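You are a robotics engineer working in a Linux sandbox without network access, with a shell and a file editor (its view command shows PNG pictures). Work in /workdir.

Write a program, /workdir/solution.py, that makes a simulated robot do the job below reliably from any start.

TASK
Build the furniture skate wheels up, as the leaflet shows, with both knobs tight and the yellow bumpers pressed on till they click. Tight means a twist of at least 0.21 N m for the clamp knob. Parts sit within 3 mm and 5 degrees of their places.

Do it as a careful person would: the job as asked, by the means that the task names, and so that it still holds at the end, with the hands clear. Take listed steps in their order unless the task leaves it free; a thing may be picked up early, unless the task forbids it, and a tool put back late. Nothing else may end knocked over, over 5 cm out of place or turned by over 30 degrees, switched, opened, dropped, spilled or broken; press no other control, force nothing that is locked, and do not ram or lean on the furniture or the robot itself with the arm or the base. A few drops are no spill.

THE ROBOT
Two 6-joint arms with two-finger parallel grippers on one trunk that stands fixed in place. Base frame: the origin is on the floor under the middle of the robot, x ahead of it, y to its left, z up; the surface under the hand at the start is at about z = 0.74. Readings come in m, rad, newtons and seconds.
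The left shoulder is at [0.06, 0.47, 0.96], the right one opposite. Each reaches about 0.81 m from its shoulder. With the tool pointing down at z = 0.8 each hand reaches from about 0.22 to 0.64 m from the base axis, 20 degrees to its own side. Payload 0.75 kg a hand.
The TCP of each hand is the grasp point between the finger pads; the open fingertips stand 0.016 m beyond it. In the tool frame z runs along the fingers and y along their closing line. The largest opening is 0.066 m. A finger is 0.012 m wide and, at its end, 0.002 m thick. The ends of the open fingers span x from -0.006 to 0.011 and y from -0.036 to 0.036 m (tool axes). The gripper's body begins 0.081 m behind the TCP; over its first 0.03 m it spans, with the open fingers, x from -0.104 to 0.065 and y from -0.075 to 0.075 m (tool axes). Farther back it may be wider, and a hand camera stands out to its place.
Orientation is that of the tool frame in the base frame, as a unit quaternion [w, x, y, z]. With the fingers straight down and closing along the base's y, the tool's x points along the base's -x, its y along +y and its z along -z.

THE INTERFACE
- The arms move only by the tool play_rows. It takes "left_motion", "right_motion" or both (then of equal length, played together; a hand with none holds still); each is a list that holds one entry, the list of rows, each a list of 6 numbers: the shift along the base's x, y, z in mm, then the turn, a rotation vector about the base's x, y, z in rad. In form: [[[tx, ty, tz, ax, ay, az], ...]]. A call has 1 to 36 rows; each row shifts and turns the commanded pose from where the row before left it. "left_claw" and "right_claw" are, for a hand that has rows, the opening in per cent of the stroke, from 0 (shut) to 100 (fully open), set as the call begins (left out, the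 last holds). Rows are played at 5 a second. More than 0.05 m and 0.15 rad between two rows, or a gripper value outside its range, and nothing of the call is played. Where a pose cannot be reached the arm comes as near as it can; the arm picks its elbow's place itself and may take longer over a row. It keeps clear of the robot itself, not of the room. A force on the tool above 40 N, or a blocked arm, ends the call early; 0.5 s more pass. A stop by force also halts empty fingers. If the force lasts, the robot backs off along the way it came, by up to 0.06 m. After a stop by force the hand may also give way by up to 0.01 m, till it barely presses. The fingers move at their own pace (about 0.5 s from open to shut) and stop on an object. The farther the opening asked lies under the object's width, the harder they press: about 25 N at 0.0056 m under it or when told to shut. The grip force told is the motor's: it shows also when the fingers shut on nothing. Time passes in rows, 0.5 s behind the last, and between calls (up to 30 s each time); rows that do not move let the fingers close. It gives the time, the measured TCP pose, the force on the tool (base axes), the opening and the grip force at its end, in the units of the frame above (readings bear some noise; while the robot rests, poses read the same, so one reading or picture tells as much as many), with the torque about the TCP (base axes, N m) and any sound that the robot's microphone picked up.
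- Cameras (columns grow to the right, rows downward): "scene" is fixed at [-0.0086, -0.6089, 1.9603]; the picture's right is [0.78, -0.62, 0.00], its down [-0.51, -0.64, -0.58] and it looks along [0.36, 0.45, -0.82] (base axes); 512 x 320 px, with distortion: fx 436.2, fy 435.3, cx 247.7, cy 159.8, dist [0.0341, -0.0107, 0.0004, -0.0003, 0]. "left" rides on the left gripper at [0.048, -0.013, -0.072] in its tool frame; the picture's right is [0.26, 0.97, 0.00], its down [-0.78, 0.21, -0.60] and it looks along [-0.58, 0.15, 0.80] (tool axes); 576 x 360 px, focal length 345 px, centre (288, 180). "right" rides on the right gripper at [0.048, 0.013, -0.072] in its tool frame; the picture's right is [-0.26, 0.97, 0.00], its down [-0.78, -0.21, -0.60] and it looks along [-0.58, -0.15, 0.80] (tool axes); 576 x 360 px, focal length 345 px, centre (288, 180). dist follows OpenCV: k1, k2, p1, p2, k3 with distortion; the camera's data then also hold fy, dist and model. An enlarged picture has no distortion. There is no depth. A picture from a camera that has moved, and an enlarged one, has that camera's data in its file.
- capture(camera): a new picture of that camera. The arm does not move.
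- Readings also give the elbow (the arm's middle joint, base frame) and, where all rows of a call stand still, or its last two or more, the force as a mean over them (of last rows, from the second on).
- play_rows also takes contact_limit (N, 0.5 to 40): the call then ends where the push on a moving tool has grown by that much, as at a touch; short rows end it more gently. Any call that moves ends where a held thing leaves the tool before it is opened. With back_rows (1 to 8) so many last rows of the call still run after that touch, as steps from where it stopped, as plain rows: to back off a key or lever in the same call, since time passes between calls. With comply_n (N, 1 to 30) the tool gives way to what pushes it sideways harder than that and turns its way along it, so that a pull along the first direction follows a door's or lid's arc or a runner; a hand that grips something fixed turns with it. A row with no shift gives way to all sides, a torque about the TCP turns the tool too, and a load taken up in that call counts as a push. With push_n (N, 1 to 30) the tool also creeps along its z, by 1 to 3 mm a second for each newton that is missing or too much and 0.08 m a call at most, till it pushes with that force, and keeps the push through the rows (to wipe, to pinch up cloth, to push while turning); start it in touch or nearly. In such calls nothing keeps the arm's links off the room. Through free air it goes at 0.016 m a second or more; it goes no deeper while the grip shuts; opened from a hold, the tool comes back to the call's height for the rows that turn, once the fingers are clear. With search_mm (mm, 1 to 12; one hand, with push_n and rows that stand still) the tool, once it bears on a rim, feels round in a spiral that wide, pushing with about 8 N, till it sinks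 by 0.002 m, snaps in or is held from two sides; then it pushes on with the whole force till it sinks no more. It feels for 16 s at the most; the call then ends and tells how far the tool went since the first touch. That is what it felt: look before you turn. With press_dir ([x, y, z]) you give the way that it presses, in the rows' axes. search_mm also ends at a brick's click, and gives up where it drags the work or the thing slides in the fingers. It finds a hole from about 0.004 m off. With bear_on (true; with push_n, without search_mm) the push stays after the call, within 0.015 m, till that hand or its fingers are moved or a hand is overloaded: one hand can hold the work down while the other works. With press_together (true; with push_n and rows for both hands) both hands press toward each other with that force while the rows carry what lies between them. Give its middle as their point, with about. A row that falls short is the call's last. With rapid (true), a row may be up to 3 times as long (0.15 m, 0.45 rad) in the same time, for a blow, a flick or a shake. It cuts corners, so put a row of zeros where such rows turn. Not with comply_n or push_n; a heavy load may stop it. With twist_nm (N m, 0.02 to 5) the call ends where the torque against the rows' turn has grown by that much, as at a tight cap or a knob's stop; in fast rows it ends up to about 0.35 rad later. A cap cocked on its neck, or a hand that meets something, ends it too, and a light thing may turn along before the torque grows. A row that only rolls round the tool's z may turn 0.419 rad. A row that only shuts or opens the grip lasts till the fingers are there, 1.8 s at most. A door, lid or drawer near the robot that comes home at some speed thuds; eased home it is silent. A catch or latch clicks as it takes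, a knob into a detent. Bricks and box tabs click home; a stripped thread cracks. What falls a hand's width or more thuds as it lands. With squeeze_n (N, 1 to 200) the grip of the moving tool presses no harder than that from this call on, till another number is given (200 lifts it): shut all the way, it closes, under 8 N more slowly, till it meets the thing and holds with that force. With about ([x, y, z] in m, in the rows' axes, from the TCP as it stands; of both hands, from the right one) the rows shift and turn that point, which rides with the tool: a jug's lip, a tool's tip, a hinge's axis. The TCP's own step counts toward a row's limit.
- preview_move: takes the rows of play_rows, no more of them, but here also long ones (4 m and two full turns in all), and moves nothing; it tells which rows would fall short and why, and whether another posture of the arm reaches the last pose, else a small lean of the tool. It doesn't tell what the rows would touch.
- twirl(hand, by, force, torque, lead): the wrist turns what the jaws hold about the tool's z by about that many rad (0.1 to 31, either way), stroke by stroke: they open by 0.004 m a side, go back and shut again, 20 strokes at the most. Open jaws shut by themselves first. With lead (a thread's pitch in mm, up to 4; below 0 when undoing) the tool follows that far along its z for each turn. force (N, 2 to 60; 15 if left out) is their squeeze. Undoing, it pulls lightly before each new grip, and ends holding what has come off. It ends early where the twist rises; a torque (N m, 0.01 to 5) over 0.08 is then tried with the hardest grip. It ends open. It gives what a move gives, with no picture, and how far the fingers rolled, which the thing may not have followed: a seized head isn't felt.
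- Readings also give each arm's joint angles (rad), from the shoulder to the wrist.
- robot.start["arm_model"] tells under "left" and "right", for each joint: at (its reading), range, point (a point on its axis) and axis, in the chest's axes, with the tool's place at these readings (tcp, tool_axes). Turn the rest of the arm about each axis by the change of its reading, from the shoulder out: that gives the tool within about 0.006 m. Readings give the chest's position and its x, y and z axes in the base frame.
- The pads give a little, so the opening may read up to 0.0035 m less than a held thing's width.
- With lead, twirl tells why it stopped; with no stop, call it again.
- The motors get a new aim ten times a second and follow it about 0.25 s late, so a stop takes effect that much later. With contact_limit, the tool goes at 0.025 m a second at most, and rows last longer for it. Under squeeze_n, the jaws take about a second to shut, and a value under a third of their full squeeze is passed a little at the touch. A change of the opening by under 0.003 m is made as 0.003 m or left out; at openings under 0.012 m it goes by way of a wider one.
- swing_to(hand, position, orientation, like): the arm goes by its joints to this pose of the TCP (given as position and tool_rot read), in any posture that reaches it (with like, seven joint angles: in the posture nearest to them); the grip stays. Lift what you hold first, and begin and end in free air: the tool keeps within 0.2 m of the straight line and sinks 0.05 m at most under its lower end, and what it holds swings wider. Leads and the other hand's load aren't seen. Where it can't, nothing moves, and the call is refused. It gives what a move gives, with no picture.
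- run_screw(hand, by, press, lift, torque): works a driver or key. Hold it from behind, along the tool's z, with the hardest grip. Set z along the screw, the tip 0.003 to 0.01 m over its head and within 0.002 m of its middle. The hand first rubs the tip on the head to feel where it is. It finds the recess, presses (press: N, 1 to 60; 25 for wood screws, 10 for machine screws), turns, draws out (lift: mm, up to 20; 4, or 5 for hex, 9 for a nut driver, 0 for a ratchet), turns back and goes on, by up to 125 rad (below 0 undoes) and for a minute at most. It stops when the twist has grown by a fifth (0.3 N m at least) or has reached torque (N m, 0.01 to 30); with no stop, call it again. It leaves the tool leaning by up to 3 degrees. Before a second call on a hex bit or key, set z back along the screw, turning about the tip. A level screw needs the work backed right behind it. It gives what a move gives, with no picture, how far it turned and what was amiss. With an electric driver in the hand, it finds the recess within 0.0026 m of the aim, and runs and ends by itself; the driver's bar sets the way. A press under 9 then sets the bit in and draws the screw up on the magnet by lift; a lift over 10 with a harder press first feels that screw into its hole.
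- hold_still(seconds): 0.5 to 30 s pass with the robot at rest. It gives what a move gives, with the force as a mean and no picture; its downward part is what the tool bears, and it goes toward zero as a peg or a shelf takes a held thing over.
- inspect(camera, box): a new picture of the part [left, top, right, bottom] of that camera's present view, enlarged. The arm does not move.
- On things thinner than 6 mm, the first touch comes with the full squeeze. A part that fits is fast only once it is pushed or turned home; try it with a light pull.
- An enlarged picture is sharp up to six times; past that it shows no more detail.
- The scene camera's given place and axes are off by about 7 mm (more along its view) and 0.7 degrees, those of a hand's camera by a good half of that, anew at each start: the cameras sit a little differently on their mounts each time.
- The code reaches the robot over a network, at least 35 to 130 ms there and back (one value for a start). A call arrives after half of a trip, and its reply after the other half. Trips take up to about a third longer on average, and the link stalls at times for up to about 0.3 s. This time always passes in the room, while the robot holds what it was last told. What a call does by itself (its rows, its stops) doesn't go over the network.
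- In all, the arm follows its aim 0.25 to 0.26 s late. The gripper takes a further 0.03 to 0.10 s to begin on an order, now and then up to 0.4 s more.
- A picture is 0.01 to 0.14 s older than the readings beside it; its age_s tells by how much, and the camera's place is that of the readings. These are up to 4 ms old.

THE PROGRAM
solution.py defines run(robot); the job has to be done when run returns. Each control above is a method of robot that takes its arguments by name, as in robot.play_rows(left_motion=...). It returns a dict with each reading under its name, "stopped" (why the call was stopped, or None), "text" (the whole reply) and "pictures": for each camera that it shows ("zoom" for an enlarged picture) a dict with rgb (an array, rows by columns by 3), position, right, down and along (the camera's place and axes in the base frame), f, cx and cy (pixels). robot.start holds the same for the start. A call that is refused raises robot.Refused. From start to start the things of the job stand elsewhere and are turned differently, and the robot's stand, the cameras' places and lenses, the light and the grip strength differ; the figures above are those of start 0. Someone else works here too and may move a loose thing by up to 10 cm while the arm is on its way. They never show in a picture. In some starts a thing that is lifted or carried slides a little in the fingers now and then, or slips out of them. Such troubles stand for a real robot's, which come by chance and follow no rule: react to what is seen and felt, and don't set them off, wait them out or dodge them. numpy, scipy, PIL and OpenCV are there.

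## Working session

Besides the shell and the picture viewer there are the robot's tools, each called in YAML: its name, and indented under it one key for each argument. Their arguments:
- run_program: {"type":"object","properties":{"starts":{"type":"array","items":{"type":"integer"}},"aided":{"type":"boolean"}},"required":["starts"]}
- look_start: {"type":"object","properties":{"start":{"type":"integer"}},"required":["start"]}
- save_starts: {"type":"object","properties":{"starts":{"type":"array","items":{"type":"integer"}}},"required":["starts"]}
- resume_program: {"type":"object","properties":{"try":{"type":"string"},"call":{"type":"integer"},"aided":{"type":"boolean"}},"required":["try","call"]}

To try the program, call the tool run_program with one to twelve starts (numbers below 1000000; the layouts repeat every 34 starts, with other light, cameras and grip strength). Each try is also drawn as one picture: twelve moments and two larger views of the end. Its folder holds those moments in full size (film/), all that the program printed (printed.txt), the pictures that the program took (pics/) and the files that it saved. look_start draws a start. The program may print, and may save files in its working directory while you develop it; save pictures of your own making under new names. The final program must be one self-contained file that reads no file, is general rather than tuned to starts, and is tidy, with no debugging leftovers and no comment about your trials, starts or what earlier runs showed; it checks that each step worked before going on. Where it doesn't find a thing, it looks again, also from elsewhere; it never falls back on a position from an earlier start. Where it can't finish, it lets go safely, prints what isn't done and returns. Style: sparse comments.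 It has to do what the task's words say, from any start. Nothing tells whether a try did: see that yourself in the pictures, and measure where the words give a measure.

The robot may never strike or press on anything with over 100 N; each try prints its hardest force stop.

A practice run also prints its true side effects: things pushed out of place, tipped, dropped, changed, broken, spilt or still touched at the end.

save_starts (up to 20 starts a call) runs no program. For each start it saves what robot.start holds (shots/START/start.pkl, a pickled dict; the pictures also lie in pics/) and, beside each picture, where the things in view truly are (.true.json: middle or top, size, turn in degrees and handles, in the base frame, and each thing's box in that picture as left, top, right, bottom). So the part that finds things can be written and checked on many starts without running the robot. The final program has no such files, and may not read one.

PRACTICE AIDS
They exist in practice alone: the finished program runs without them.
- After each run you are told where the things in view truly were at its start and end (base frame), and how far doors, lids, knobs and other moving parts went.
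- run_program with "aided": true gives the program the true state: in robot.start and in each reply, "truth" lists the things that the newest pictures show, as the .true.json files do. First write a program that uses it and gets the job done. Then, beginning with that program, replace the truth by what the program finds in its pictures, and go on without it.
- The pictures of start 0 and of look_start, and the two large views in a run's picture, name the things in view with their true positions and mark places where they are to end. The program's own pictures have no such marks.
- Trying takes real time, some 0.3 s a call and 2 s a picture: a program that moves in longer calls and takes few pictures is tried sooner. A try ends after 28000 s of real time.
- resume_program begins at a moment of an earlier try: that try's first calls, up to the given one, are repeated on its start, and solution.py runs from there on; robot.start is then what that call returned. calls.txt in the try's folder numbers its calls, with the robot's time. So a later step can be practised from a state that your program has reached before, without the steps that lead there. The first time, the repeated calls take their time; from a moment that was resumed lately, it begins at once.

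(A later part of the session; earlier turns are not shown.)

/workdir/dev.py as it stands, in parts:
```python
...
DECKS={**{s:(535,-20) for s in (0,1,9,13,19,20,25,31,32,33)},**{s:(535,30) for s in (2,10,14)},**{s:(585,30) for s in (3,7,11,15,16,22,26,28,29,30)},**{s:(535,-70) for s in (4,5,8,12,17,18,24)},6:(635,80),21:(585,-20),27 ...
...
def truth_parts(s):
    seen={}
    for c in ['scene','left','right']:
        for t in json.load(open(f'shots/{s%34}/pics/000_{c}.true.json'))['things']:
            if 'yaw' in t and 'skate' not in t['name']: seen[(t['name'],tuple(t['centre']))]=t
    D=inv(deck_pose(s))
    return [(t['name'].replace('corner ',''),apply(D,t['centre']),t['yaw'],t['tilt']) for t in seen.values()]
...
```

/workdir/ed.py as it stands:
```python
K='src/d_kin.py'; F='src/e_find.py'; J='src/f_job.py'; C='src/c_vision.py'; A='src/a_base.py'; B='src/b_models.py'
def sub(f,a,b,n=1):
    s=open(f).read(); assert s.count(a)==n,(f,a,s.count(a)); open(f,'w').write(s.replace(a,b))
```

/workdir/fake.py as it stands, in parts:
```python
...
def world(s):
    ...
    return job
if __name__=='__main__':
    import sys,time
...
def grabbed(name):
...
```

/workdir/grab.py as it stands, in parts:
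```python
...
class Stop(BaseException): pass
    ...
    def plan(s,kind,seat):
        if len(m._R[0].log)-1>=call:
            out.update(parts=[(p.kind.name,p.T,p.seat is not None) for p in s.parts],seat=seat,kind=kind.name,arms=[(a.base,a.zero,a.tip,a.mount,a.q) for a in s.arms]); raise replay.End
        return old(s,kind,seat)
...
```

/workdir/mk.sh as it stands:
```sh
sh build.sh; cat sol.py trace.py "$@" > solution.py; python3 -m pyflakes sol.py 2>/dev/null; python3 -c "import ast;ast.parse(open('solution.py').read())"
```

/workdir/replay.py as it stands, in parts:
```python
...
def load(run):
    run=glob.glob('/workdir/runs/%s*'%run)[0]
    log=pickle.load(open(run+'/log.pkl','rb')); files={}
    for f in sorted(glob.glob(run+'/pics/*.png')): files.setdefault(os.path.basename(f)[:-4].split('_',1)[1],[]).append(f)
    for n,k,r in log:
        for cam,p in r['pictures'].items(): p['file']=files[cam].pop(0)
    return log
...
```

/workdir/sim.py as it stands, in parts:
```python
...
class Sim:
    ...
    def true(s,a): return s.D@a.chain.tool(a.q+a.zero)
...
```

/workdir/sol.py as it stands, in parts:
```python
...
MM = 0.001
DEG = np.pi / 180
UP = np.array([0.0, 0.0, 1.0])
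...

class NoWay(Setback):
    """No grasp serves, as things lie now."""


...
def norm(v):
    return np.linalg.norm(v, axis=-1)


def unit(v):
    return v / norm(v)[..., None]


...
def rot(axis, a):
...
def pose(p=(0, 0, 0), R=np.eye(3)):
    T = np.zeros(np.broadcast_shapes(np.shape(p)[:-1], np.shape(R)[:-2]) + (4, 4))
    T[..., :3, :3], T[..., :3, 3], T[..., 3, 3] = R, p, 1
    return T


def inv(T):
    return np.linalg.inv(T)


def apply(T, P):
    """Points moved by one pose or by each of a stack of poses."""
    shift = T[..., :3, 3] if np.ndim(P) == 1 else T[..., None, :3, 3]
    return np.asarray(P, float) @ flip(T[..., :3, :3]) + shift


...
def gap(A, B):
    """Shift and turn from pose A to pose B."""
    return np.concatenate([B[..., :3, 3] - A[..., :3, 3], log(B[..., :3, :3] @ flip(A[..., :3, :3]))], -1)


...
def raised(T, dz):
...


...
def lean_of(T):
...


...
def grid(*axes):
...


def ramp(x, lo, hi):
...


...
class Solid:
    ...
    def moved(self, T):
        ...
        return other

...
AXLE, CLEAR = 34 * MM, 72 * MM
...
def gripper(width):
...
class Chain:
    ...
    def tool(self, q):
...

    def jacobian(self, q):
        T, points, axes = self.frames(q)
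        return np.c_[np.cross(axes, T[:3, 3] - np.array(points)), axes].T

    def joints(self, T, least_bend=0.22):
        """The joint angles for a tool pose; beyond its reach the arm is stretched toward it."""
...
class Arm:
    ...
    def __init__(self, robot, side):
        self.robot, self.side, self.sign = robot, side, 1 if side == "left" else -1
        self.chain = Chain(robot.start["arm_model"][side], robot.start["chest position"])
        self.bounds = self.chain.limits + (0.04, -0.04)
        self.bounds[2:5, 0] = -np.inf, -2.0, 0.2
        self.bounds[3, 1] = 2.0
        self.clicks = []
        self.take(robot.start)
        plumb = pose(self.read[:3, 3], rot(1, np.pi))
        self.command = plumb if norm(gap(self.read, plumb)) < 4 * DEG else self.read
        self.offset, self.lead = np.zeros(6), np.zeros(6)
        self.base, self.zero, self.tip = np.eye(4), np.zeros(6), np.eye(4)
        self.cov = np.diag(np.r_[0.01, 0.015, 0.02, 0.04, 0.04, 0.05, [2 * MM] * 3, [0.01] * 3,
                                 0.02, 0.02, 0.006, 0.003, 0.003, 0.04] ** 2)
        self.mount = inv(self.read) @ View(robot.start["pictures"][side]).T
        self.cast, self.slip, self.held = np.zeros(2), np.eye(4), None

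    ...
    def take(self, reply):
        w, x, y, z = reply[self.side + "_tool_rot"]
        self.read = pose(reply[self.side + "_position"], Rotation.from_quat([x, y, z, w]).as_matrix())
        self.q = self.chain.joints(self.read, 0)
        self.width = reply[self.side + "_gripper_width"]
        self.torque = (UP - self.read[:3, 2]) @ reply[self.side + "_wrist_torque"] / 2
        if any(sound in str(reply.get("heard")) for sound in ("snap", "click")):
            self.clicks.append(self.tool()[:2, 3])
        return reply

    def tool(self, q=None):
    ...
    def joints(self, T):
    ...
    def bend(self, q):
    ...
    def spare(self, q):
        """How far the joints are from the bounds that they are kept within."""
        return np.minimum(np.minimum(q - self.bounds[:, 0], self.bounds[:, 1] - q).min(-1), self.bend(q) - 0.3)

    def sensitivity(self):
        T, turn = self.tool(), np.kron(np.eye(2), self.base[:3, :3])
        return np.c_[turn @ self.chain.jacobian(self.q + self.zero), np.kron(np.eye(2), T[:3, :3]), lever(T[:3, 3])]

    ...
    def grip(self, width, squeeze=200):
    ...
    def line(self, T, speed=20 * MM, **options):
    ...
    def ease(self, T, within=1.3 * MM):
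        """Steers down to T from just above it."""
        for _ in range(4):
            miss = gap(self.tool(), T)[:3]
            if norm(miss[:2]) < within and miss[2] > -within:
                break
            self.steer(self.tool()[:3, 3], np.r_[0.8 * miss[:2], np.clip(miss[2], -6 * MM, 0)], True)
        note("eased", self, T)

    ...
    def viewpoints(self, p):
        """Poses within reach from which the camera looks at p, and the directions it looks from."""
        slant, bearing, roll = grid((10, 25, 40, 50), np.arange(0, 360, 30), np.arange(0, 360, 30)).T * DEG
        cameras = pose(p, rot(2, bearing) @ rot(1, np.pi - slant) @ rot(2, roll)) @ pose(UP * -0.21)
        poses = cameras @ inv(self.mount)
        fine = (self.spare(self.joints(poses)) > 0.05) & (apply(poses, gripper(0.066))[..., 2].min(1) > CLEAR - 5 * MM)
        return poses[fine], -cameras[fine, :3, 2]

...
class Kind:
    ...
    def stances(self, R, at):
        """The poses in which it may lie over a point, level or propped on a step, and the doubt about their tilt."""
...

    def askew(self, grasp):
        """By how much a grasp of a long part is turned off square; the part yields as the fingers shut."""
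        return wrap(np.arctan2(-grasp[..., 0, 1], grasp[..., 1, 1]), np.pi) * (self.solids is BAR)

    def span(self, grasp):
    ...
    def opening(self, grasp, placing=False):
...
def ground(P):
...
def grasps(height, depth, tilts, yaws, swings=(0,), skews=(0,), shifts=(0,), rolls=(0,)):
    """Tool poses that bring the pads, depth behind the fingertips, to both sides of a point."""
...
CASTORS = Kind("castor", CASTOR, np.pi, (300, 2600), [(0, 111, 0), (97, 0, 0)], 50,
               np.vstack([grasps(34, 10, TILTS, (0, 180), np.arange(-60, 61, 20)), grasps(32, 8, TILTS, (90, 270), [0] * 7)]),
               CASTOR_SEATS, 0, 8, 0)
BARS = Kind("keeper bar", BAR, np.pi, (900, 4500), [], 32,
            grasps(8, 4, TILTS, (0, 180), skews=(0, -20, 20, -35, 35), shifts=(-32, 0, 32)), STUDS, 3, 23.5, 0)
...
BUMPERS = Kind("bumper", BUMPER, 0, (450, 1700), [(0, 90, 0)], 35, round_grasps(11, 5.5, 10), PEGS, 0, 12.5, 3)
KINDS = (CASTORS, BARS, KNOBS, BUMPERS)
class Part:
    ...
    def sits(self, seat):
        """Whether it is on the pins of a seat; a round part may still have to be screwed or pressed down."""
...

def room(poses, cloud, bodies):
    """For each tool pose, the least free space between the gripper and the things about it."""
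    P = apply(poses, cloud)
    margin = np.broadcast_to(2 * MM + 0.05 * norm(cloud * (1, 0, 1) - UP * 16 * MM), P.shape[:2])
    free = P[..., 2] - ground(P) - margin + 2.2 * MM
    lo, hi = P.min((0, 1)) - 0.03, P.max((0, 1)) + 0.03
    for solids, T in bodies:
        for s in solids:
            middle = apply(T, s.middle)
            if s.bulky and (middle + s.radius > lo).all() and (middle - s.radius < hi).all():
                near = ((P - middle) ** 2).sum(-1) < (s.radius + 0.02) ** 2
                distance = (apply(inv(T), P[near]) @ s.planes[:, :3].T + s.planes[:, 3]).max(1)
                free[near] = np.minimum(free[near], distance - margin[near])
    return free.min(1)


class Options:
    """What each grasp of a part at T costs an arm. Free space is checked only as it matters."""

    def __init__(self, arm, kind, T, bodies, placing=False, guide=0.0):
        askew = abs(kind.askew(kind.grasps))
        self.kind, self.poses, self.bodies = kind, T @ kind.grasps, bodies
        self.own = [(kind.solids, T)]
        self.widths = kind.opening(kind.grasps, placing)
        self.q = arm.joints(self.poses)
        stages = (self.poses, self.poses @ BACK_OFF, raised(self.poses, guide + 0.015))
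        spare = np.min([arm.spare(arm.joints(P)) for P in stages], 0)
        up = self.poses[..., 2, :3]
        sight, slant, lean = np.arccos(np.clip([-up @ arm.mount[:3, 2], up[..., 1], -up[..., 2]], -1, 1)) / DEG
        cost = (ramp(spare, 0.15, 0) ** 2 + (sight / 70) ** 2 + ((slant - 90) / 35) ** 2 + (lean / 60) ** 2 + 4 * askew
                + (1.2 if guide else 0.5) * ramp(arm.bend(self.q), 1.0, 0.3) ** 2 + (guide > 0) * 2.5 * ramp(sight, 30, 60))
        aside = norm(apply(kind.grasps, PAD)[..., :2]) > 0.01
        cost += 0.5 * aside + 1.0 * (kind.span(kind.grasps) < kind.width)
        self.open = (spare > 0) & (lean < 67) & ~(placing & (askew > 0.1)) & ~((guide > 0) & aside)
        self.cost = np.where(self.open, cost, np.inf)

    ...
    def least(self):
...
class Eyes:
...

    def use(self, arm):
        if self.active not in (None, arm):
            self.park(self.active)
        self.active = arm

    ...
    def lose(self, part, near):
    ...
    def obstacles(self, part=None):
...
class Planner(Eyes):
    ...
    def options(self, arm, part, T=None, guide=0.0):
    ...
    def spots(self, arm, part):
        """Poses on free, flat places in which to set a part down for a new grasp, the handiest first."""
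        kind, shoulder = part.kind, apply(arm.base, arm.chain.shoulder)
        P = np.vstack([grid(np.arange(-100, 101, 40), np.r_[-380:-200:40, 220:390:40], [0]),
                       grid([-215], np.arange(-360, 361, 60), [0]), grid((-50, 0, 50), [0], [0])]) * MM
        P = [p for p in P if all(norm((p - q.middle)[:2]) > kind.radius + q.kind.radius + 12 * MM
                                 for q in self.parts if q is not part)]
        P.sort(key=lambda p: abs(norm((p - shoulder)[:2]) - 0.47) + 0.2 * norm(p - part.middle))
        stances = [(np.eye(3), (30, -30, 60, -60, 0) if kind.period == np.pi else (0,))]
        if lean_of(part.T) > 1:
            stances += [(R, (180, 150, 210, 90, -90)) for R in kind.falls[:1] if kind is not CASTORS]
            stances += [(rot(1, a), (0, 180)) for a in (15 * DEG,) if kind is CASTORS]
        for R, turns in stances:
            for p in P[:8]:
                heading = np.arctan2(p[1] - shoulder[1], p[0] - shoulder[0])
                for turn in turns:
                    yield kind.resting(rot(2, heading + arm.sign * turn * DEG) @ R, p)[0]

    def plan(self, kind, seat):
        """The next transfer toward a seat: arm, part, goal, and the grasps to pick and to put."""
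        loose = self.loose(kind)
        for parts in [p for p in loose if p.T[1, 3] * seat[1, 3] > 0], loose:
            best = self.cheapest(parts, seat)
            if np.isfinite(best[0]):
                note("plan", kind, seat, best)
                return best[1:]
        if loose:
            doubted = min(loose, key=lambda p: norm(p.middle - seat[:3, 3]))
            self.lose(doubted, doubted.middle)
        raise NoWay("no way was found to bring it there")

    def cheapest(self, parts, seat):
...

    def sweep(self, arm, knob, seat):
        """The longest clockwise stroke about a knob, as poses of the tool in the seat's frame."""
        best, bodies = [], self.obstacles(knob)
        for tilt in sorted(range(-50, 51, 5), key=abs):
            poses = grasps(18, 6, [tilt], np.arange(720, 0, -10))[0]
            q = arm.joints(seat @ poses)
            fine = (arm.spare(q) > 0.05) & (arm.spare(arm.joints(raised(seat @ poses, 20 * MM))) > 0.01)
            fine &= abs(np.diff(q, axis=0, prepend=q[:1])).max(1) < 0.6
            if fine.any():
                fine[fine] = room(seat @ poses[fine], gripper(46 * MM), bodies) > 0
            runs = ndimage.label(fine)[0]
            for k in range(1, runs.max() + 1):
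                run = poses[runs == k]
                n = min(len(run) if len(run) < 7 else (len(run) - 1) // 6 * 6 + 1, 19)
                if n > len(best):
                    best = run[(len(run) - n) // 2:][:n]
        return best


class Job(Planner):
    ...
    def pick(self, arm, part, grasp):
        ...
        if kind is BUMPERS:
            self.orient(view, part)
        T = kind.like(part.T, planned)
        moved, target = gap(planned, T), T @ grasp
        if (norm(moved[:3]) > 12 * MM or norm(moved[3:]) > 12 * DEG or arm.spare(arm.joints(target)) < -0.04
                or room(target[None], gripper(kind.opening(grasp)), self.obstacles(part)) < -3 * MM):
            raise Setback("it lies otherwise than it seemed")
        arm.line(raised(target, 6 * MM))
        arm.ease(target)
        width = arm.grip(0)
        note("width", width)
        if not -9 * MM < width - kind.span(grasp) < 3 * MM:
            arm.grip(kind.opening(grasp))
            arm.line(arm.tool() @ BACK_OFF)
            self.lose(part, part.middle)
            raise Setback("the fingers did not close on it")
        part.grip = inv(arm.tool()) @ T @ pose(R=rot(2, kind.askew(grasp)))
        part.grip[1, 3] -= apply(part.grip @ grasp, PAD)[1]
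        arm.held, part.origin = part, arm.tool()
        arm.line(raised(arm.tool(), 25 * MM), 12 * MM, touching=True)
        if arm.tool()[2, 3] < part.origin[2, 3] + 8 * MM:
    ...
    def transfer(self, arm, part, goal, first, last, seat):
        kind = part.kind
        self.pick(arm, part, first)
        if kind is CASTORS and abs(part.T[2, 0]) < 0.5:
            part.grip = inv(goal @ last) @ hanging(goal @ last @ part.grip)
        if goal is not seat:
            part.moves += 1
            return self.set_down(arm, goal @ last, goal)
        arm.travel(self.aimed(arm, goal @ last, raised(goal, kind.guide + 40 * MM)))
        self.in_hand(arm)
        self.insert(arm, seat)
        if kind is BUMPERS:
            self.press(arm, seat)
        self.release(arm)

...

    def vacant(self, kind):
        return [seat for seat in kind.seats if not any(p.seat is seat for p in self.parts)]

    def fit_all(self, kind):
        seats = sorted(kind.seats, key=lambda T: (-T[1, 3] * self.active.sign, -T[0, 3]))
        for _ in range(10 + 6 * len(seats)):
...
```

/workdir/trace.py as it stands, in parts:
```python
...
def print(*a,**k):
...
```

```bash
cd /workdir; cat > t.py <<'E'
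from ed import *
sub(K,'''        """How far the joints are from the bounds that they are kept within."""
        return np.minimum(np.minimum(q - self.bounds[:, 0], self.bounds[:, 1] - q).min(-1), self.bend(q) - 0.3)
''','''        """How far the joints are from the bounds that they are kept within, and the wrist from the trunk."""
        inside = np.minimum(q - self.bounds[:, 0], self.bounds[:, 1] - q).min(-1)
        return np.min([inside, self.bend(q) - 0.3, 5 * (self.chain.wrist_ahead(q) - 0.24)], 0)
''')
sub(K,'''    def jacobian(self, q):
''','''    def wrist_ahead(self, q):
        reach = self.upper * np.sin(q[..., 1] + self.kink) + self.fore * np.sin(q[..., 1] + q[..., 2])
        return self.shoulder[0] + reach * np.cos(q[..., 0])

    def jacobian(self, q):
''')
sub(K,'''        self.clicks = []
''','''        self.clicks, self.tried = [], []
''')
sub(K,'''        self.width = reply[self.side + "_gripper_width"]
''','''        self.width, self.bearing = reply[self.side + "_gripper_width"], reply[self.side + "_force"][2] > 18
''')
sub(K,'''        """Steers down to T from just above it."""
        for _ in range(4):
            miss = gap(self.tool(), T)[:3]
            if norm(miss[:2]) < within and miss[2] > -within:
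                break
''','''        """Steers down to T from just above it, or until the hand bears on something."""
        for _ in range(4):
            miss = gap(self.tool(), T)[:3]
            if self.bearing or norm(miss[:2]) < within and miss[2] > -within:
                break
''')
sub(K,'''        fine = (self.spare(self.joints(poses)) > 0.05) & (apply(poses, gripper(0.066))[..., 2].min(1) > CLEAR - 5 * MM)
''','''        q, lowest = self.joints(poses), apply(poses, gripper(0.066))[..., 2].min(1)
        fine = (self.spare(q) > 0.05) & (self.bend(q) > 0.65) & (lowest > CLEAR - 5 * MM)
''')
sub(F,'''        self.open = (spare > 0)''','''        for tried in arm.tried:
            cost += 0.7 * ramp(norm(norm((self.poses - tried) * (1, 1, 1, 10))), 0.7, 0)
        self.open = (spare > 0)''')
sub(F,'''    """What each grasp of a part at T costs an arm. Free space is checked only as it matters."""''','''    """What each grasp of a part at T costs an arm; a pose that was tried before costs more.

    Free space is checked only as it matters."""''')
sub(J,'''        kind = part.kind
        self.pick(arm, part, first)
''','''        kind = part.kind
        arm.tried += [part.T @ first, goal @ last]
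        self.pick(arm, part, first)
''')
sub(J,'''        loose = self.loose(kind)
        for parts in [p for p in loose if p.T[1, 3] * seat[1, 3] > 0], loose:
            best = self.cheapest(parts, seat)
''','''        loose = [p for p in self.loose(kind) if not any(p.sits(other) for other in self.vacant(kind))]
        loose = [p for p in loose if kind.crowds(p.T, seat)] or loose
        for parts in [p for p in loose if ground(p.middle) == 0], [p for p in loose if p.T[1, 3] * seat[1, 3] > 0], loose:
            best = self.cheapest(parts, seat)
''')
sub(J,'''    def vacant(self, kind):
        return [seat for seat in kind.seats if not any(p.seat is seat for p in self.parts)]

''','')
sub(J,'''    def use(self, arm):
''','''    def vacant(self, kind):
        return [seat for seat in kind.seats if not any(p.seat is seat for p in self.parts)]

    def use(self, arm):
''')
sub(F,'''    def askew(self, grasp):
''','''    def crowds(self, T, seat):
        """Whether a part at T is in the way of one that is to go onto a seat."""
        return (abs(apply(inv(seat) @ T, self.skin)[:, :2]) < self.corners[:, :2].max(0) + MM).all(1).any()

    def askew(self, grasp):
''')
sub(J,'''            stances += [(R, (180, 150, 210, 90, -90)) for R in kind.falls[:1] if kind is not CASTORS]
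            stances += [(rot(1, a), (0, 180)) for a in (15 * DEG,) if kind is CASTORS]
''','''            stances += [(rot(1, 15 * DEG), (0, 180))] if kind is CASTORS else [
                (R, (180, 150, 210, 90, -90, 0, 30, -30)) for R in kind.falls[:1]]
        if lean_of(part.T) > 2.5:
            stances += [(part.T[:3, :3], (0,))]
''')
sub(J,'''        arm.ease(target)
        width = arm.grip(0)
''','''        arm.ease(target)
        if arm.bearing:
            arm.line(raised(arm.tool(), 2 * MM), touching=True)
        width = arm.grip(0)
''')
E
python3 t.py; sh mk.sh; cat > t.py <<'E'
from fake import *
for name in ('018_start8_499',):
    job,k,seat=grabbed(name); print(name,seat[:3,3])
    for n in range(4):
        arm,p,goal,first,last=job.plan(k,seat); print(p.T[:3,3],goal[:3,3],lean_of(goal)/DEG,(arm.joints(p.T@first)/DEG).round(),(arm.joints(goal@last)/DEG).round()); p.T=goal; p.moves+=1
        if goal is seat: break
E
time python3 t.py
```

```text
018_start8_499 [ 0.09 -0.14  0.  ]
[ 0.14 -0.14 -0.  ] [ 0.02 -0.3  -0.  ] 178.09204909450622 [ 27.  67.  36. -15.  57.  34.] [ 16.  34. 102. -21.  23.  37.]
[ 0.02 -0.3  -0.  ] [ 0.02 -0.31 -0.  ] 89.99999999999999 [ 23.  35. 112. -94.  25. 127.] [-5. 56. 70. 45. 78. 55.]
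[ 0.02 -0.31 -0.  ] [ 0.09 -0.14  0.  ] 0.0 [ 28.  51.  74. -43.  71. 127.] [13. 54. 70. 61. 48. 79.]
real	0m7.251s
user	0m12.902s
sys	0m0.502s
```

```bash
cd /workdir; cat > t.py <<'E'
from fake import *
for s in (27,0):
  for a in range(0,360,60):
    job=world(s)
    for k in KINDS[:3]:
        for p,S in zip(job.loose(k),k.seats): p.T=p.seat=S; job.bench=job.bench+[x.moved(S) for x in k.solids]
    k=BUMPERS; seat=k.seats[3]; p=job.loose(k)[0]; p.T=pose(np.array([88,136,9.5])*MM,rot(2,a*DEG)@rot(1,33*DEG))
    try: arm,q,goal,first,last=job.plan(k,seat); print(s,a,q is p,goal is seat,arm.side,(arm.joints(p.T@first)/DEG).round(),(arm.joints(goal@last)/DEG).round())
    except NoWay: print(s,a,'noway')
E
time python3 t.py; (python3 fake.py 0 1 2 3 4 5 6 7 8 9 10 11 12 13 14 15 16 > v/f1.txt & python3 fake.py 17 18 19 20 21 22 23 24 25 26 27 28 29 30 31 32 33 > v/f2.txt; wait); cat v/f1.txt v/f2.txt | cut -c1-200
```

```text
27 0 True True left [-26.  66.  37. -19.  42.   5.] [-20.  64.  58. -91.  36. 111.]
27 60 True True left [ -21.   62.   53.  -62.   34. -141.] [ -26.   60.   54.  -32.   26. -137.]
27 120 True False left [ -23.   60.   54.  -47.   32. -126.] [ -20.   32.  104.  -16.   32. -134.]
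27 180 True False left [-33.  57.  62.  41.  17. 161.] [-31.  33. 104.  29.  34. 105.]
27 240 True True left [ -28.   66.   35.  -10.   46. -119.] [ -26.   59.   60.  -50.   20. -119.]
27 300 noway
0 0 True True left [ -24.   67.   33.  -31.   63. -159.] [-24.  54.  70. -68.  29. -90.]
0 60 True True left [-31.  57.  52.  -2.  44. 127.] [ -25.   55.   62.  -40.   35. -118.]
0 120 True True left [-19.  63.  52. -61.  55. -55.] [ -28.   62.   42.  -16.   56. -141.]
0 180 True True left [-28.  64.  36. -15.  62. -62.] [ -27.   59.   50.  -22.   47. -136.]
0 240 True True left [ -34.   57.   51.    5.   45. -133.] [ -29.   52.   69.  -27.   23. -142.]
0 300 noway
0 c30/36 c15/15 c30/30 c28/50 k25/25 k20/20 K20/20s120 K20/20s120 b30/30 b10/10 b25/25 b15/15 10s
1 c30/36 c25/25 c30/30 c15/15 k15/15 k20/20 K25/25s120 K20/20s120 b13/40 b15/15 b25/25 b10/10 6s
2 c30/30 c37/53 c30/36 c22/22 k20/20 k25/25 K15/15s120 K25/25s120 b25/25 b10/10 b35/35 b10/10 8s
3 c30/36 c25/15 c40/44 c28/20 k30/30 k28/30 K30/30s60 K35/35s50 b40/40 b15/15 b45/45 b15/15 6s
4 c35/40 c25/25 c25/25 c25/15 k30/30 k30/30 K30/30s60 K15/15s180 b40/40 b15/15 b20/20 b*15/15>-40/50 22s
5 c35/40 c25/25 c25/25 c15/15 k30/30 k20/20 K25/25s60 K15/15s180 b40/40 b15/15 b20/20 b15/15 9s
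6 c35/40 c44/40 cXXX c30/36 k30/30 kXXX K25/25s60 KXXXs-10 b45/45 b15/15 bXXX b25/25 6s
7 c31/40 c15/15 c40/44 c25/25 k30/30 k30/30 K25/25s60 K30/30s50 b40/40 b15/15 b45/45 b15/15 6s
8 c35/40 c36/30 c25/25 c22/10 k30/30 k20/20 K30/30s60 K20/20s180 b40/40 b15/15 b20/20 b15/15 9s
9 c30/36 c15/15 c30/30 c23/10 k20/20 k20/20 K25/25s120 K20/20s120 b30/30 b20/20 b25/25 b10/10 9s
10 c30/30 c15/15 c30/36 c22/22 k20/20 k25/25 K20/20s120 K20/20s120 b25/25 b15/15 b30/30 b15/15 10s
11 c30/36 c48/45 c40/44 c44/20 k10/25 k30/30 K25/25s60 K*16/7>-47/45s50 b40/40 b15/15 b45/45 b15/15 16s
12 c35/40 c32/25 c25/25 c15/15 k!*24/5>30/30 kXXX K30/30s60 K20/20s180 b40/40 b10/10 b20/20 b15/15 9s
13 c30/36 c15/15 c30/30 c15/15 k19/35 k20/20 K20/20s120 K20/20s120 b30/30 b15/15 b25/25 b10/10 7s
14 c30/30 c15/15 c30/36 c22/22 k20/20 k30/30 K15/15s120 K*15/13>-47/45s120 b25/25 b-7/30 b35/35 b20/20 16s
15 c30/36 c48/48 c40/44 c36/30 k20/20 k30/30 K25/25s60 K30/30s50 b40/40 b15/15 b45/45 b-35/55 15s
16 c30/36 c28/20 c40/44 c32/25 k30/30 k30/30 K25/25s60 K30/30s50 b40/40 b15/15 b45/45 b15/15 2s
17 c35/40 c-38/-55 c25/25 c30/30 k30/30 k15/15 K30/30s60 K15/15s180 b40/40 b15/15 b20/20 b10/10 11s
18 c35/40 c25/25 c25/25 c15/15 k30/30 k15/15 K30/30s60 K15/15s180 b40/40 b10/10 b20/20 b15/15 7s
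19 c30/36 c15/15 c36/30 c10/10 k25/25 k21/20 K20/20s120 K20/20s120 b30/30 b15/15 b25/25 b15/15 8s
20 c32/32 c25/15 c30/30 c15/25 k25/25 k20/20 K25/25s120 K20/20s120 b30/30 b15/15 b25/25 b15/15 7s
21 c40/40 c21/21 c30/36 c32/25 k35/35 k30/30 K30/30s60 K25/25s60 b45/45 b15/15 b40/40 b-35/55 20s
22 c40/40 c15/15 c40/44 c25/25 k20/20 k30/30 K25/25s60 K30/30s50 b40/40 b20/20 b45/45 b15/15 6s
23 c*-5/-5>!25/32 c25/32 c20/20 c15/15 k*25/25>!25/25 k25/25 K40/40s60 K20/20s180 b45/45 b15/15 b20/20 b*15/15>-40/50 24s
24 c29/44 c25/25 c25/25 c20/20 k30/30 k10/10 K30/30s60 K15/15s180 b40/40 b15/15 b20/20 b15/15 9s
25 c40/40 c15/15 c30/30 c10/10 k25/25 k20/20 K25/25s120 K20/20s120 b30/30 b15/15 b25/25 b15/15 8s
26 c30/36 c46/60 c40/44 c36/30 k25/25 k30/30 K25/25s60 K30/30s50 b40/40 b15/15 b45/45 b15/15 5s
27 c40/44 c25/15 c36/36 c40/21 k35/35 k17/30 K30/30s60 K25/25s60 b40/40 b15/15 b40/40 b15/15 6s
28 c40/40 c25/15 c40/44 c35/35 k30/30 k30/30 K25/25s60 K30/30s50 b40/40 b15/15 b40/40 b20/20 6s
29 c30/36 c20/20 c40/44 c32/25 k25/25 k*31/45>30/30 K25/25s60 K30/30s50 b40/40 b-35/55 b45/45 b15/15 18s
30 c30/36 c35/35 c40/44 c40/40 k30/30 k30/30 K25/25s60 K30/30s50 b40/40 b15/15 b13/50 b20/20 5s
31 c30/36 c22/22 c30/30 c15/15 k15/30 k20/20 K25/25s120 K20/20s120 b30/30 b15/15 b25/25 b15/15 7s
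32 c30/36 c32/25 c25/25 c22/10 k25/25 k10/10 K20/20s120 K20/20s120 b30/30 b15/15 b25/25 b10/10 9s
33 c30/36 c26/40 c30/30 c40/35 k25/25 k20/20 K25/25s120 K20/20s120 b30/30 b15/15 b25/25 b15/15 6s
real	0m4.830s
user	0m8.758s
sys	0m0.292s
```

```bash
cd /workdir; cat > t.py <<'E'
from fake import *
for s in (12,6,17):
    print(s); 
    for n,c,yaw,tilt in truth_parts(s): print('  ',n,(c*1000).round(),yaw,tilt)
E
python3 t.py; python3 - <<'E'
import cv2,numpy as np,glob
ims=[cv2.resize(cv2.imread(glob.glob(f'shots/{s}/pics/*scene.png')[0]),None,fx=1.7,fy=1.7) for s in (12,6)]
cv2.imwrite('v/m.png',np.hstack(ims))
E
```

```text
12
   castor [-15. 235.   0.] -90.0 0
   castor [ 99. 396.   0.] 171.0 0
   castor [ -21. -247.    0.] -173.0 0
   castor [  60. -303.    0.] -172.0 0
   keeper bar [166. 281. -20.] 8.0 27
   keeper bar [ 110. -443.  -16.] -58.0 21
   bumper [-105.  225.  -11.] 90.0 0
   bumper [-178.  272.  -25.] 97.0 0
   bumper [-112. -242.  -11.] 132.0 0
   bumper [ -83. -321.  -11.] -175.0 0
   clamp knob [ 75. 257.  -8.] 12.0 0
   clamp knob [ 143. -357.   -8.] -47.0 0
6
   castor [-15. 235.   0.] -90.0 0
   castor [144. 347.   0.] 60.0 0
   castor [ -15. -235.    0.] -90.0 0
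   castor [ -31. -439.    0.] -84.0 0
   keeper bar [ 30. 325. -15.] -90.0 0
   keeper bar [  63. -307.  -15.] 75.0 0
   bumper [-203.  242.  -25.] 143.0 0
   bumper [-96. 354. -11.] 4.0 0
   bumper [-142. -232.  -11.] 165.0 0
   bumper [-100. -379.  -11.] -169.0 0
   clamp knob [  0. 431.  -8.] 122.0 0
   clamp knob [  95. -377.   -8.] -7.0 0
17
   castor [-15. 235.   0.] -90.0 0
   castor [171. 275.  -4.] -17.0 18
   castor [ -15. -235.    0.] -90.0 0
   castor [ 121. -387.    0.] 85.0 0
   keeper bar [ 19. 306. -15.] -87.0 0
   keeper bar [   2. -395.  -15.] 2.0 0
   bumper [-37. 433. -11.] -75.0 0
   bumper [-132.  290.  -11.] 173.0 0
   bumper [-176. -222.  -25.] -52.0 0
   bumper [ -55. -314.  -11.] -147.0 0
   clamp knob [ 97. 388.  -8.] 134.0 0
   clamp knob [  58. -263.   -8.] -23.0 0
```

View /workdir/v/m.png

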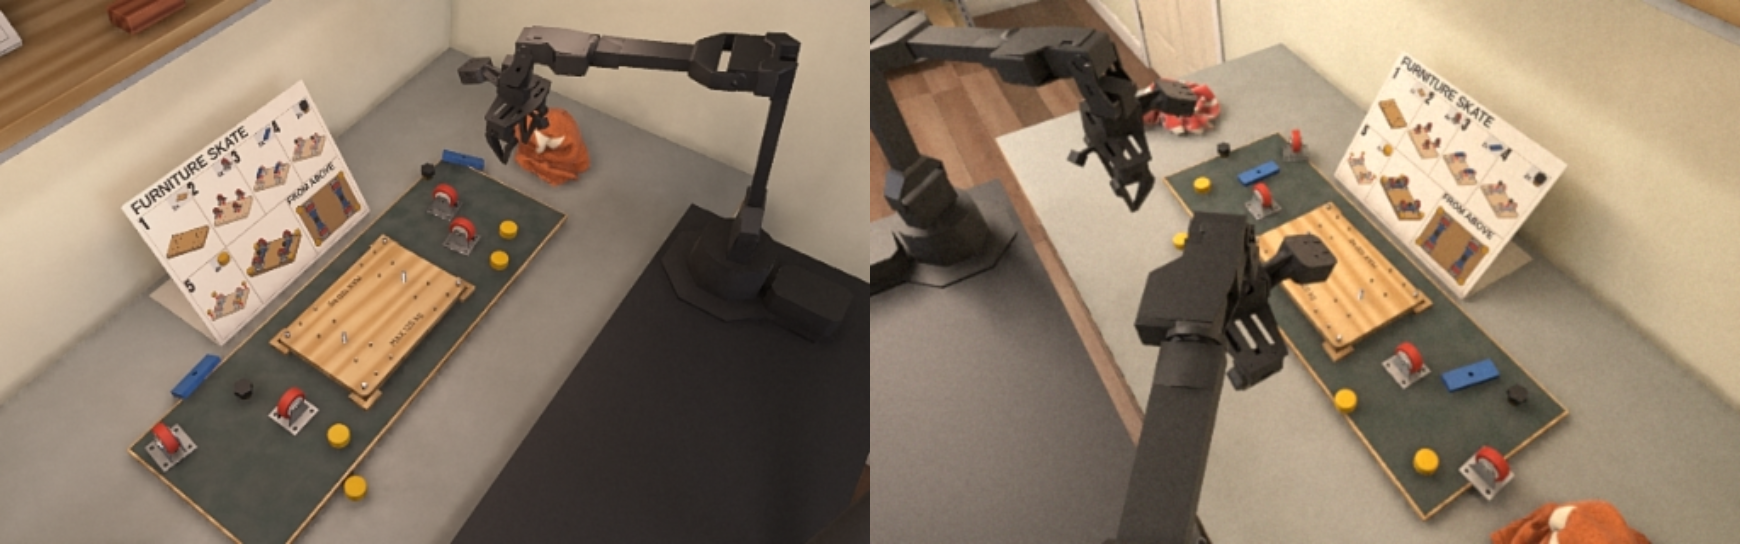

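```bash
cd /workdir; cat > t.py <<'E'
from fake import *
job=world(6); a=job.arms[0]; print(a.chain.shoulder,a.chain.upper,a.chain.fore,a.chain.hand,a.chain.kink,a.chain.limits)
def over(arm,T):
    T=inv(arm.base)@T; w=T[...,:3,3]-T[...,:3,2]*arm.chain.hand-arm.chain.shoulder
    return norm(w)-arm.chain.upper-arm.chain.fore
for k in KINDS:
    for S in k.seats:
        for arm in job.arms:
            P=(S@k.grasps).reshape(-1,4,4); G=k.grasps.reshape(-1,4,4); o=over(arm,P); q=arm.joints(P)
            ok=(o<0.01)&(np.minimum(q-arm.bounds[:,0],arm.bounds[:,1]-q).min(-1)>-0.03)&(abs(k.askew(G))<0.1)
            if not ok.any() or o.min()<-0.07: continue
            P,o,q,G=P[ok],o[ok],q[ok],G[ok]
            fr=room(P,np.array([gripper(w) for w in k.opening(G,True)]),job.obstacles()+[(k.solids,S)])
            i=np.argsort(np.where(fr>-2.5*MM,o,1+o))[:4]
            print(k.name,S[:2,3]*1000,arm.side,[('%.0f %.1f L%.0f'%(o[j]*1000,fr[j]*1000,np.arccos(-P[j,2,2])/DEG)) for j in i],(q[i[0]]/DEG).round())
    for p,S in zip(job.loose(k),k.seats): p.T=p.seat=S; job.bench=job.bench+[x.moved(S) for x in k.solids]
E
time python3 t.py
```

```text
[0.06 0.47 0.96] 0.30590145326491314 0.299908479799392 0.1997224295345611 0.19592668125306367 [[-3.05  3.05]
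 [-1.82  1.22]
 [ 0.03  3.11]
 [-3.05  3.05]
 [-1.83  2.2 ]
 [-3.05  3.05]]
clamp knob [  0. -85.] left ['-44 -12.8 L65', '-42 -12.6 L65', '-38 -13.0 L60', '-37 -58.0 L75'] [-43.  64.  55. 105.  12.  69.]
clamp knob [  0. -85.] right ['-51 -12.8 L65', '-49 -12.6 L65', '-44 -13.0 L60', '-43 -37.0 L75'] [  42.   62.   58. -114.   12.  -60.]
real	0m0.809s
user	0m1.050s
sys	0m0.104s
```

```bash
cd /workdir; sed -i 's/ or o.min()<-0.07: continue/: continue/; s/^            print(k.name,S/            if S[1,3]<0: print(k.name,S/; s/np.where(fr>-2.5\*MM,o,1+o)/np.where(fr>-2.5*MM,o,1-fr)/' t.py; python3 t.py
```

```text
[0.06 0.47 0.96] 0.30590145326491314 0.299908479799392 0.1997224295345611 0.19592668125306367 [[-3.05  3.05]
 [-1.82  1.22]
 [ 0.03  3.11]
 [-3.05  3.05]
 [-1.83  2.2 ]
 [-3.05  3.05]]
castor [-64. -85.] left ['-77 -1.8 L61', '-77 -1.6 L61', '-77 -1.3 L64', '-76 -2.2 L57'] [-48.  55.  70. 103.  18.  19.]
castor [-64. -85.] right ['-85 -1.8 L61', '-85 -1.6 L61', '-84 -1.3 L64', '-84 -2.0 L64'] [  47.   54.   73. -109.   17.  -13.]
clamp knob [  0. -85.] left ['-16 -6.6 L55', '-24 -7.0 L60', '-30 -7.2 L65', '-35 -7.2 L70'] [-34.  68.  38. -46.  30.  58.]
clamp knob [  0. -85.] right ['-11 -5.0 L45', '-12 -6.0 L50', '-22 -6.6 L55', '-12 -6.9 L45'] [ 41.  68.  33. -14.  35.  19.]
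bumper [ -87. -137.] left ['-59 -2.5 L65', '-54 -1.8 L60', '-48 -2.0 L55', '-46 -2.4 L55'] [ -53.   62.   62.  109.   22. -121.]
bumper [ -87. -137.] right ['-124 1.0 L50', '-121 0.3 L50', '-119 -1.1 L60', '-115 3.0 L50'] [  44.   47.   86. -100.   11.  -71.]
```

```bash
cd /workdir; python3 - <<'E'
import json,glob
d=json.load(open(glob.glob('shots/6/pics/*scene.true.json')[0]))
for t in (d if isinstance(d,list) else d.get('things',d)): print(str(t)[:200])
E
```

```text
{'name': 'castor', 'centre': [0.62, 0.315, 0.775], 'size': [0.058, 0.06, 0.043], 'yaw': -90.0, 'tilt': 0, 'foot_top_z': [0.754, 0.797], 'box': [220, 113, 242, 130]}
{'name': 'castor', 'centre': [0.779, 0.427, 0.775], 'size': [0.058, 0.06, 0.043], 'yaw': 60.0, 'tilt': 0, 'foot_top_z': [0.754, 0.797], 'box': [243, 80, 258, 94]}
{'name': 'castor', 'centre': [0.62, -0.155, 0.775], 'size': [0.058, 0.06, 0.043], 'yaw': -90.0, 'tilt': 0, 'foot_top_z': [0.754, 0.797], 'box': [301, 208, 330, 229]}
{'name': 'castor', 'centre': [0.604, -0.359, 0.775], 'size': [0.058, 0.06, 0.043], 'yaw': -84.0, 'tilt': 0, 'foot_top_z': [0.754, 0.797], 'box': [346, 262, 380, 295]}
{'name': 'keeper bar', 'centre': [0.665, 0.405, 0.76], 'size': [0.032, 0.092, 0.012], 'yaw': -90.0, 'tilt': 0, 'foot_top_z': [0.754, 0.766], 'box': [216, 94, 241, 110]}
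{'name': 'keeper bar', 'centre': [0.698, -0.227, 0.76], 'size': [0.032, 0.092, 0.012], 'yaw': 75.0, 'tilt': 0, 'foot_top_z': [0.754, 0.766], 'box': [335, 211, 370, 231]}
{'name': 'corner bumper', 'centre': [0.432, 0.322, 0.75], 'size': [0.035, 0.035, 0.02], 'yaw': 143.0, 'tilt': 0, 'foot_top_z': [0.74, 0.76], 'box': [178, 137, 186, 148]}
{'name': 'corner bumper', 'centre': [0.539, 0.434, 0.764], 'size': [0.035, 0.035, 0.02], 'yaw': 4.0, 'tilt': 0, 'foot_top_z': [0.754, 0.774], 'box': [190, 104, 200, 114]}
{'name': 'corner bumper', 'centre': [0.493, -0.152, 0.764], 'size': [0.035, 0.035, 0.02], 'yaw': 165.0, 'tilt': 0, 'foot_top_z': [0.754, 0.774], 'box': [273, 229, 286, 243]}
{'name': 'corner bumper', 'centre': [0.535, -0.299, 0.764], 'size': [0.035, 0.035, 0.02], 'yaw': -169.0, 'tilt': 0, 'foot_top_z': [0.754, 0.774], 'box': [320, 264, 335, 280]}
{'name': 'clamp knob', 'centre': [0.635, 0.511, 0.767], 'size': [0.032, 0.032, 0.026], 'yaw': 122.0, 'tilt': 0, 'foot_top_z': [0.754, 0.78], 'box': [204, 83, 212, 93]}
{'name': 'clamp knob', 'centre': [0.73, -0.297, 0.767], 'size': [0.032, 0.032, 0.026], 'yaw': -7.0, 'tilt': 0, 'foot_top_z': [0.754, 0.78], 'box': [374, 225, 388, 239]}
{'name': 'castor wheel', 'centre': [0.62, -0.155, 0.788], 'moves': 'turns', 'axis': [-1.0, 0.0, 0.0], 'pivot': [0.62, -0.155, 0.788], 'now': -0.0, 'shut_open': [0.0, 360.0], 'box': [309, 201, 325, 220
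{'name': 'castor wheel', 'centre': [0.62, 0.315, 0.788], 'moves': 'turns', 'axis': [-1.0, 0.0, 0.0], 'pivot': [0.62, 0.315, 0.788], 'now': -0.0, 'shut_open': [0.0, 360.0], 'box': [226, 108, 236, 122]}
```

```bash
cd /workdir; cat > t.py <<'E'
from fake import *
im=np.full((640,1100,3),255,np.uint8); px=lambda p:(int(550-p[1]*1100),int(300-p[0]*1100))
cv2.rectangle(im,px((.1545,.44)),px((-.1545,-.44)),(0,0,0)); cv2.rectangle(im,px((.1,.15)),px((-.1,-.15)),(0,0,0))
for s in range(34):
    for n,c,yaw,tilt in truth_parts(s):
        col={'castor':(0,0,255),'keeper bar':(255,0,0),'bumper':(0,180,220),'clamp knob':(0,0,0)}[n]
        cv2.circle(im,px(c),4,col,-1 if tilt<5 else 1)
        if n=='keeper bar':
            d=np.array([np.cos((yaw+90)*DEG),np.sin((yaw+90)*DEG),0])*.02; cv2.line(im,px(c-d),px(c+d),col)
cv2.imwrite('v/m.png',im)
E
python3 t.py
```

```text
(no output)
```

View /workdir/v/m.png

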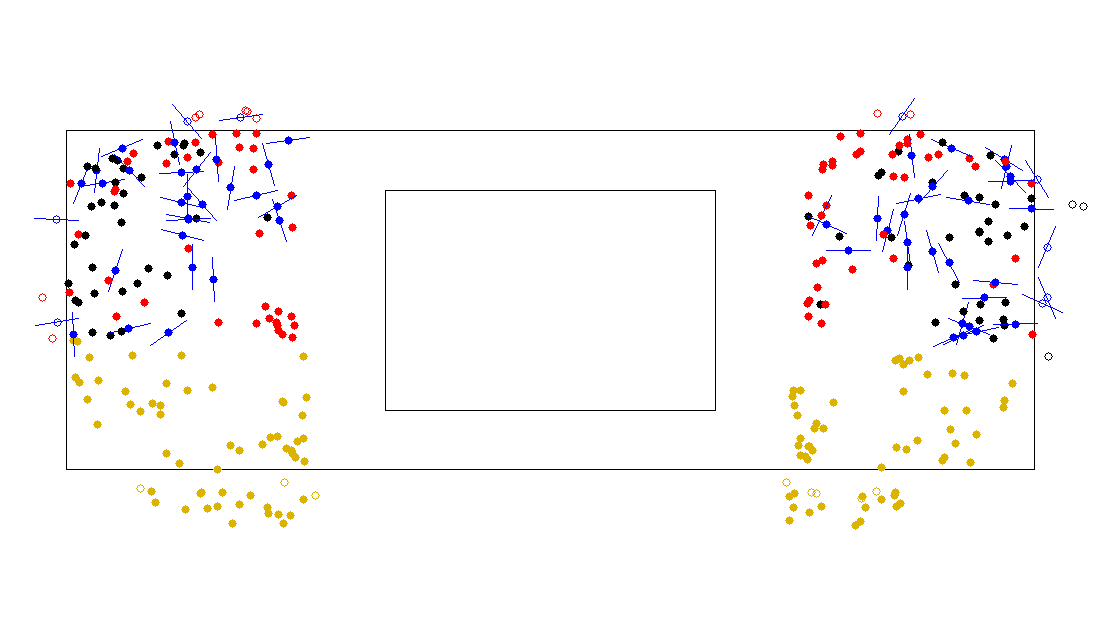

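```bash
cd /workdir; cat > noway.py <<'E'
from fake import *
import sys
def lay(k,R,at):
    """rest as physics would: tips over a step when its middle overhangs"""
    st=list(k.stances(R,at)); 
    if len(st)>1 and ground(at)<st[0][0][2,3]-1e-3: return st[1][0]
    return st[0][0]
if __name__=='__main__':
  rng=np.random.default_rng(int(sys.argv[2])); k=KINDS[int(sys.argv[1])]; N=int(sys.argv[3]); bad=0; staged=0
  for n in range(N):
    s=rng.choice([i for i in range(34) if i!=6]); job=world(s); side=rng.choice((-1,1))
    for kk in KINDS[:KINDS.index(k)]:
        for p,S in zip(job.loose(kk),kk.seats): p.T=p.seat=S; job.bench=job.bench+[x.moved(S) for x in kk.solids]
    p=[p for p in job.loose(k) if p.T[1,3]*side>0][-1]
    while True:
        at=np.r_[rng.uniform(-35,172) if k is not BUMPERS else rng.uniform(-205,-40),side*rng.uniform(235,460),0]*MM
        if norm(at[:2]-(0,side*.2))<0.28 and all(norm((q.middle-at)[:2])>k.radius+q.kind.radius+.012 for q in job.parts if q is not p): break
    yaw=rng.uniform(0,360); p.T=lay(k,rot(2,yaw*DEG),at)
    seat=[S for S in k.seats if S[1,3]*side>0][0]; b=job.cheapest([p],seat)
    staged+=len(b)>1 and b[3] is not seat
    if np.isinf(b[0]): bad+=1; print(s,DECKS[s],(at*1000).round(),'yaw %.0f lean %.0f'%(yaw%180,lean_of(p.T)/DEG))
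  print(k.name,'noway',bad,'staged',staged,'of',N)
E
export OMP_NUM_THREADS=1 OPENBLAS_NUM_THREADS=1; time (python3 noway.py 1 1 150 > v/f1.txt & (python3 noway.py 0 1 150; python3 noway.py 2 1 100) > v/f2.txt; wait); cat v/f1.txt v/f2.txt
```

```text
18 (535, -70) [ 164. -357.    0.] yaw 99 lean 27
29 (585, 30) [  -6. -456.    0.] yaw 1 lean 27
14 (535, 30) [ 164. -380.    0.] yaw 100 lean 27
14 (535, 30) [157. 235.   0.] yaw 58 lean 21
29 (585, 30) [ 120. -254.    0.] yaw 113 lean 0
11 (585, 30) [170. 245.   0.] yaw 118 lean 18
4 (535, -70) [156. 251.   0.] yaw 56 lean 24
keeper bar noway 7 staged 15 of 150
30 (585, 30) [ 164. -294.    0.] yaw 77 lean 24
castor noway 1 staged 0 of 150
clamp knob noway 0 staged 0 of 100
real	0m45.128s
user	1m6.659s
sys	0m2.801s
```

```bash
cd /workdir; cat > t.py <<'E'
from ed import *
sub(J,'''        if loose:
            doubted = min(loose, key=lambda p: norm(p.middle - seat[:3, 3]))
            self.lose(doubted, doubted.middle)
        raise NoWay("no way was found to bring it there")
''','''        raise NoWay("no way was found to bring it there", loose)
''')
sub(A,'''class NoWay(Setback):
    """No grasp serves, as things lie now."""
''','''class NoWay(Setback):
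    """No grasp serves, as things lie now."""
''')
sub(J,'''        raise NoWay("no way was found to bring it there", loose)
''','''        awkward = [p for p in loose if all(np.isinf(self.options(arm, p).least()) for arm in self.arms)] or loose
        return None, min(awkward, key=lambda p: norm(p.middle - seat[:3, 3]), default=None), None, None, None
''')
sub(J,'''    def sweep(self, arm, knob, seat):
''','''    def rake(self, arm, part):
        """The tool's poses for a stroke of the shut fingertips that draws a part toward the middle of its side."""
        kind, cloud = part.kind, gripper(0)
        home = unit((np.array([-0.06, 0.3 * arm.sign, 0]) - part.middle) * (1, 1, 0))
        hands = grasps(0, 0, np.arange(0, 61, 5), np.arange(0, 360, 15), rolls=(0, 90, -90))
        ends = apply(part.T, kind.middle + np.outer((-1, 1), (35 * MM * (kind is BARS), 0, 0)))
        strokes = []
        for swerve, end in grid((0, 30, -30, 60, -60, 90, -90), (0, 1)):
            P = ends[end] + np.outer(np.arange(-70, 61, 5) * MM, rot(2, swerve * DEG) @ home)
            P[:, 2] = ndimage.maximum_filter1d(ground(P), 3) + 0.3 * kind.corners[:, 2].max()
            poses = hands.reshape(-1, 1, 4, 4) + (pose(P) - np.eye(4))
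            spare = arm.spare(arm.joints(poses))
            cost = abs(swerve) / 60 + 2 * poses[:, 0, 2, 2] + abs(poses[:, 0, 2, 1]) - 5 * np.minimum(spare[:, 6], 0.2)
            strokes += [stroke for stroke in zip(cost + arm.retried(poses[:, 8]), poses, spare) if stroke[2][9:16].min() > 0]
        for _, poses, spare in sorted(strokes, key=lambda stroke: stroke[0])[:1500]:
            first = np.argmax(room(poses, cloud, [(kind.solids, part.T)], True) < MM) - 1
            stroke = poses[first:first + 11]
            if first >= 0 and spare[first:first + 11].min() > 0 and room(stroke, cloud, self.obstacles(part)).min() > -MM:
                arm.tried.append(poses[8])
                return stroke
        return None

    def sweep(self, arm, knob, seat):
''')
sub(F,'''def room(poses, cloud, bodies):''','''def room(poses, cloud, bodies, aloft=False):''')
sub(F,'''    free = P[..., 2] - ground(P) - margin + 2.2 * MM
''','''    free = P[..., 2] - ground(P) - margin + 2.2 * MM + aloft
''')
sub(F,'''        for tried in arm.tried:
            cost += 0.7 * ramp(norm(norm((self.poses - tried) * (1, 1, 1, 10))), 0.7, 0)
''','')
sub(F,'''        cost += 0.5 * aside + 1.0 * (kind.span(kind.grasps) < kind.width)
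''','''        cost += 0.5 * aside + 1.0 * (kind.span(kind.grasps) < kind.width) + arm.retried(self.poses)
''')
sub(F,'''    """What each grasp of a part at T costs an arm; a pose that was tried before costs more.

    Free space is checked only as it matters."""''','''    """What each grasp of a part at T costs an arm. Free space is checked only as it matters."""''')
sub(K,'''    def sensitivity(self):
''','''    def retried(self, poses):
        """A cost for poses that are like those tried before."""
        return sum(0.7 * ramp(norm(norm((poses - T) * (1, 1, 1, 10))), 0.7, 0) for T in self.tried)

    def sensitivity(self):
''')
E
python3 t.py; sh mk.sh; cat > t.py <<'E'
from noway import *
import time
cases=[(1,12,(166,281),98),(1,18,(164,-357),99),(1,29,(-6,-456),1),(1,14,(164,-380),100),(1,14,(157,235),58),(1,29,(120,-254),113),(1,11,(170,245),118),(1,4,(156,251),56),(0,30,(164,-294),77),(3,8,(139.7,148),0),(3,8,(137,-145),0)]
for ki,s,at,yaw in cases:
    k=KINDS[ki]; job=world(s); side=np.sign(at[1]); at=np.r_[at,0]*MM
    for kk in KINDS[:ki]:
        for p,S in zip(job.loose(kk),kk.seats): p.T=p.seat=S; job.bench=job.bench+[x.moved(S) for x in kk.solids]
    p=[p for p in job.loose(k) if p.T[1,3]*side>0][-1]; p.T=lay(k,rot(2,yaw*DEG),at); arm=job.arms[int(side<0)]
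    job.parts=[q for q in job.parts if q is p or q.seat is not None or norm((q.middle-at)[:2])>k.radius+q.kind.radius+.012]
    t=time.time(); st=job.rake(arm,p)
    print(k.name,s,at*1000,yaw,'%.1fs'%(time.time()-t),None if st is None else ((apply(st[[0,-1]],UP*.016)*1000).round().tolist(),'lean %.0f'%(np.arccos(-st[0,2,2])/DEG),(arm.joints(st[0])/DEG).round()))
E
python3 t.py
```

```text
keeper bar 12 [166. 281.   0.] 98 1.6s None
keeper bar 18 [ 164. -357.    0.] 99 0.3s ([[207.0, -372.0, -33.0], [171.0, -337.0, -33.0]], 'lean 30', array([  0.,  65.,  46.,  11.,  41., 158.]))
keeper bar 29 [  -6. -456.    0.] 1 0.2s ([[-33.0, -486.0, -31.0], [-50.0, -439.0, -17.0]], 'lean 0', array([  2.,  44.,  83.,   0.,  54., 152.]))
keeper bar 14 [ 164. -380.    0.] 100 0.5s ([[224.0, -367.0, -31.0], [177.0, -350.0, -31.0]], 'lean 40', array([  10.,   66.,   48.,    7.,   27., -101.]))
keeper bar 14 [157. 235.   0.] 58 0.3s ([[146.0, 172.0, -19.0], [134.0, 220.0, -19.0]], 'lean 35', array([-25.,  58.,  59.,  12.,  29., 161.]))
keeper bar 29 [ 120. -254.    0.] 113 0.4s ([[140.0, -320.0, -19.0], [128.0, -272.0, -19.0]], 'lean 35', array([  18.,   62.,   50.,  -18.,   35., -150.]))
keeper bar 11 [170. 245.   0.] 118 0.9s None
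keeper bar 4 [156. 251.   0.] 56 0.3s ([[151.0, 291.0, -19.0], [140.0, 242.0, -19.0]], 'lean 35', array([-23.,  57.,  60.,  10.,  28., 164.]))
castor 30 [ 164. -294.    0.] 77 1.8s None
bumper 8 [139.7 148.    0. ] 0 0.9s None
bumper 8 [ 137. -145.    0.] 0 1.4s ([[130.0, -107.0, -16.0], [137.0, -157.0, -16.0]], 'lean 25', array([ 23.,  65.,  40.,  12.,  52., 153.]))
```

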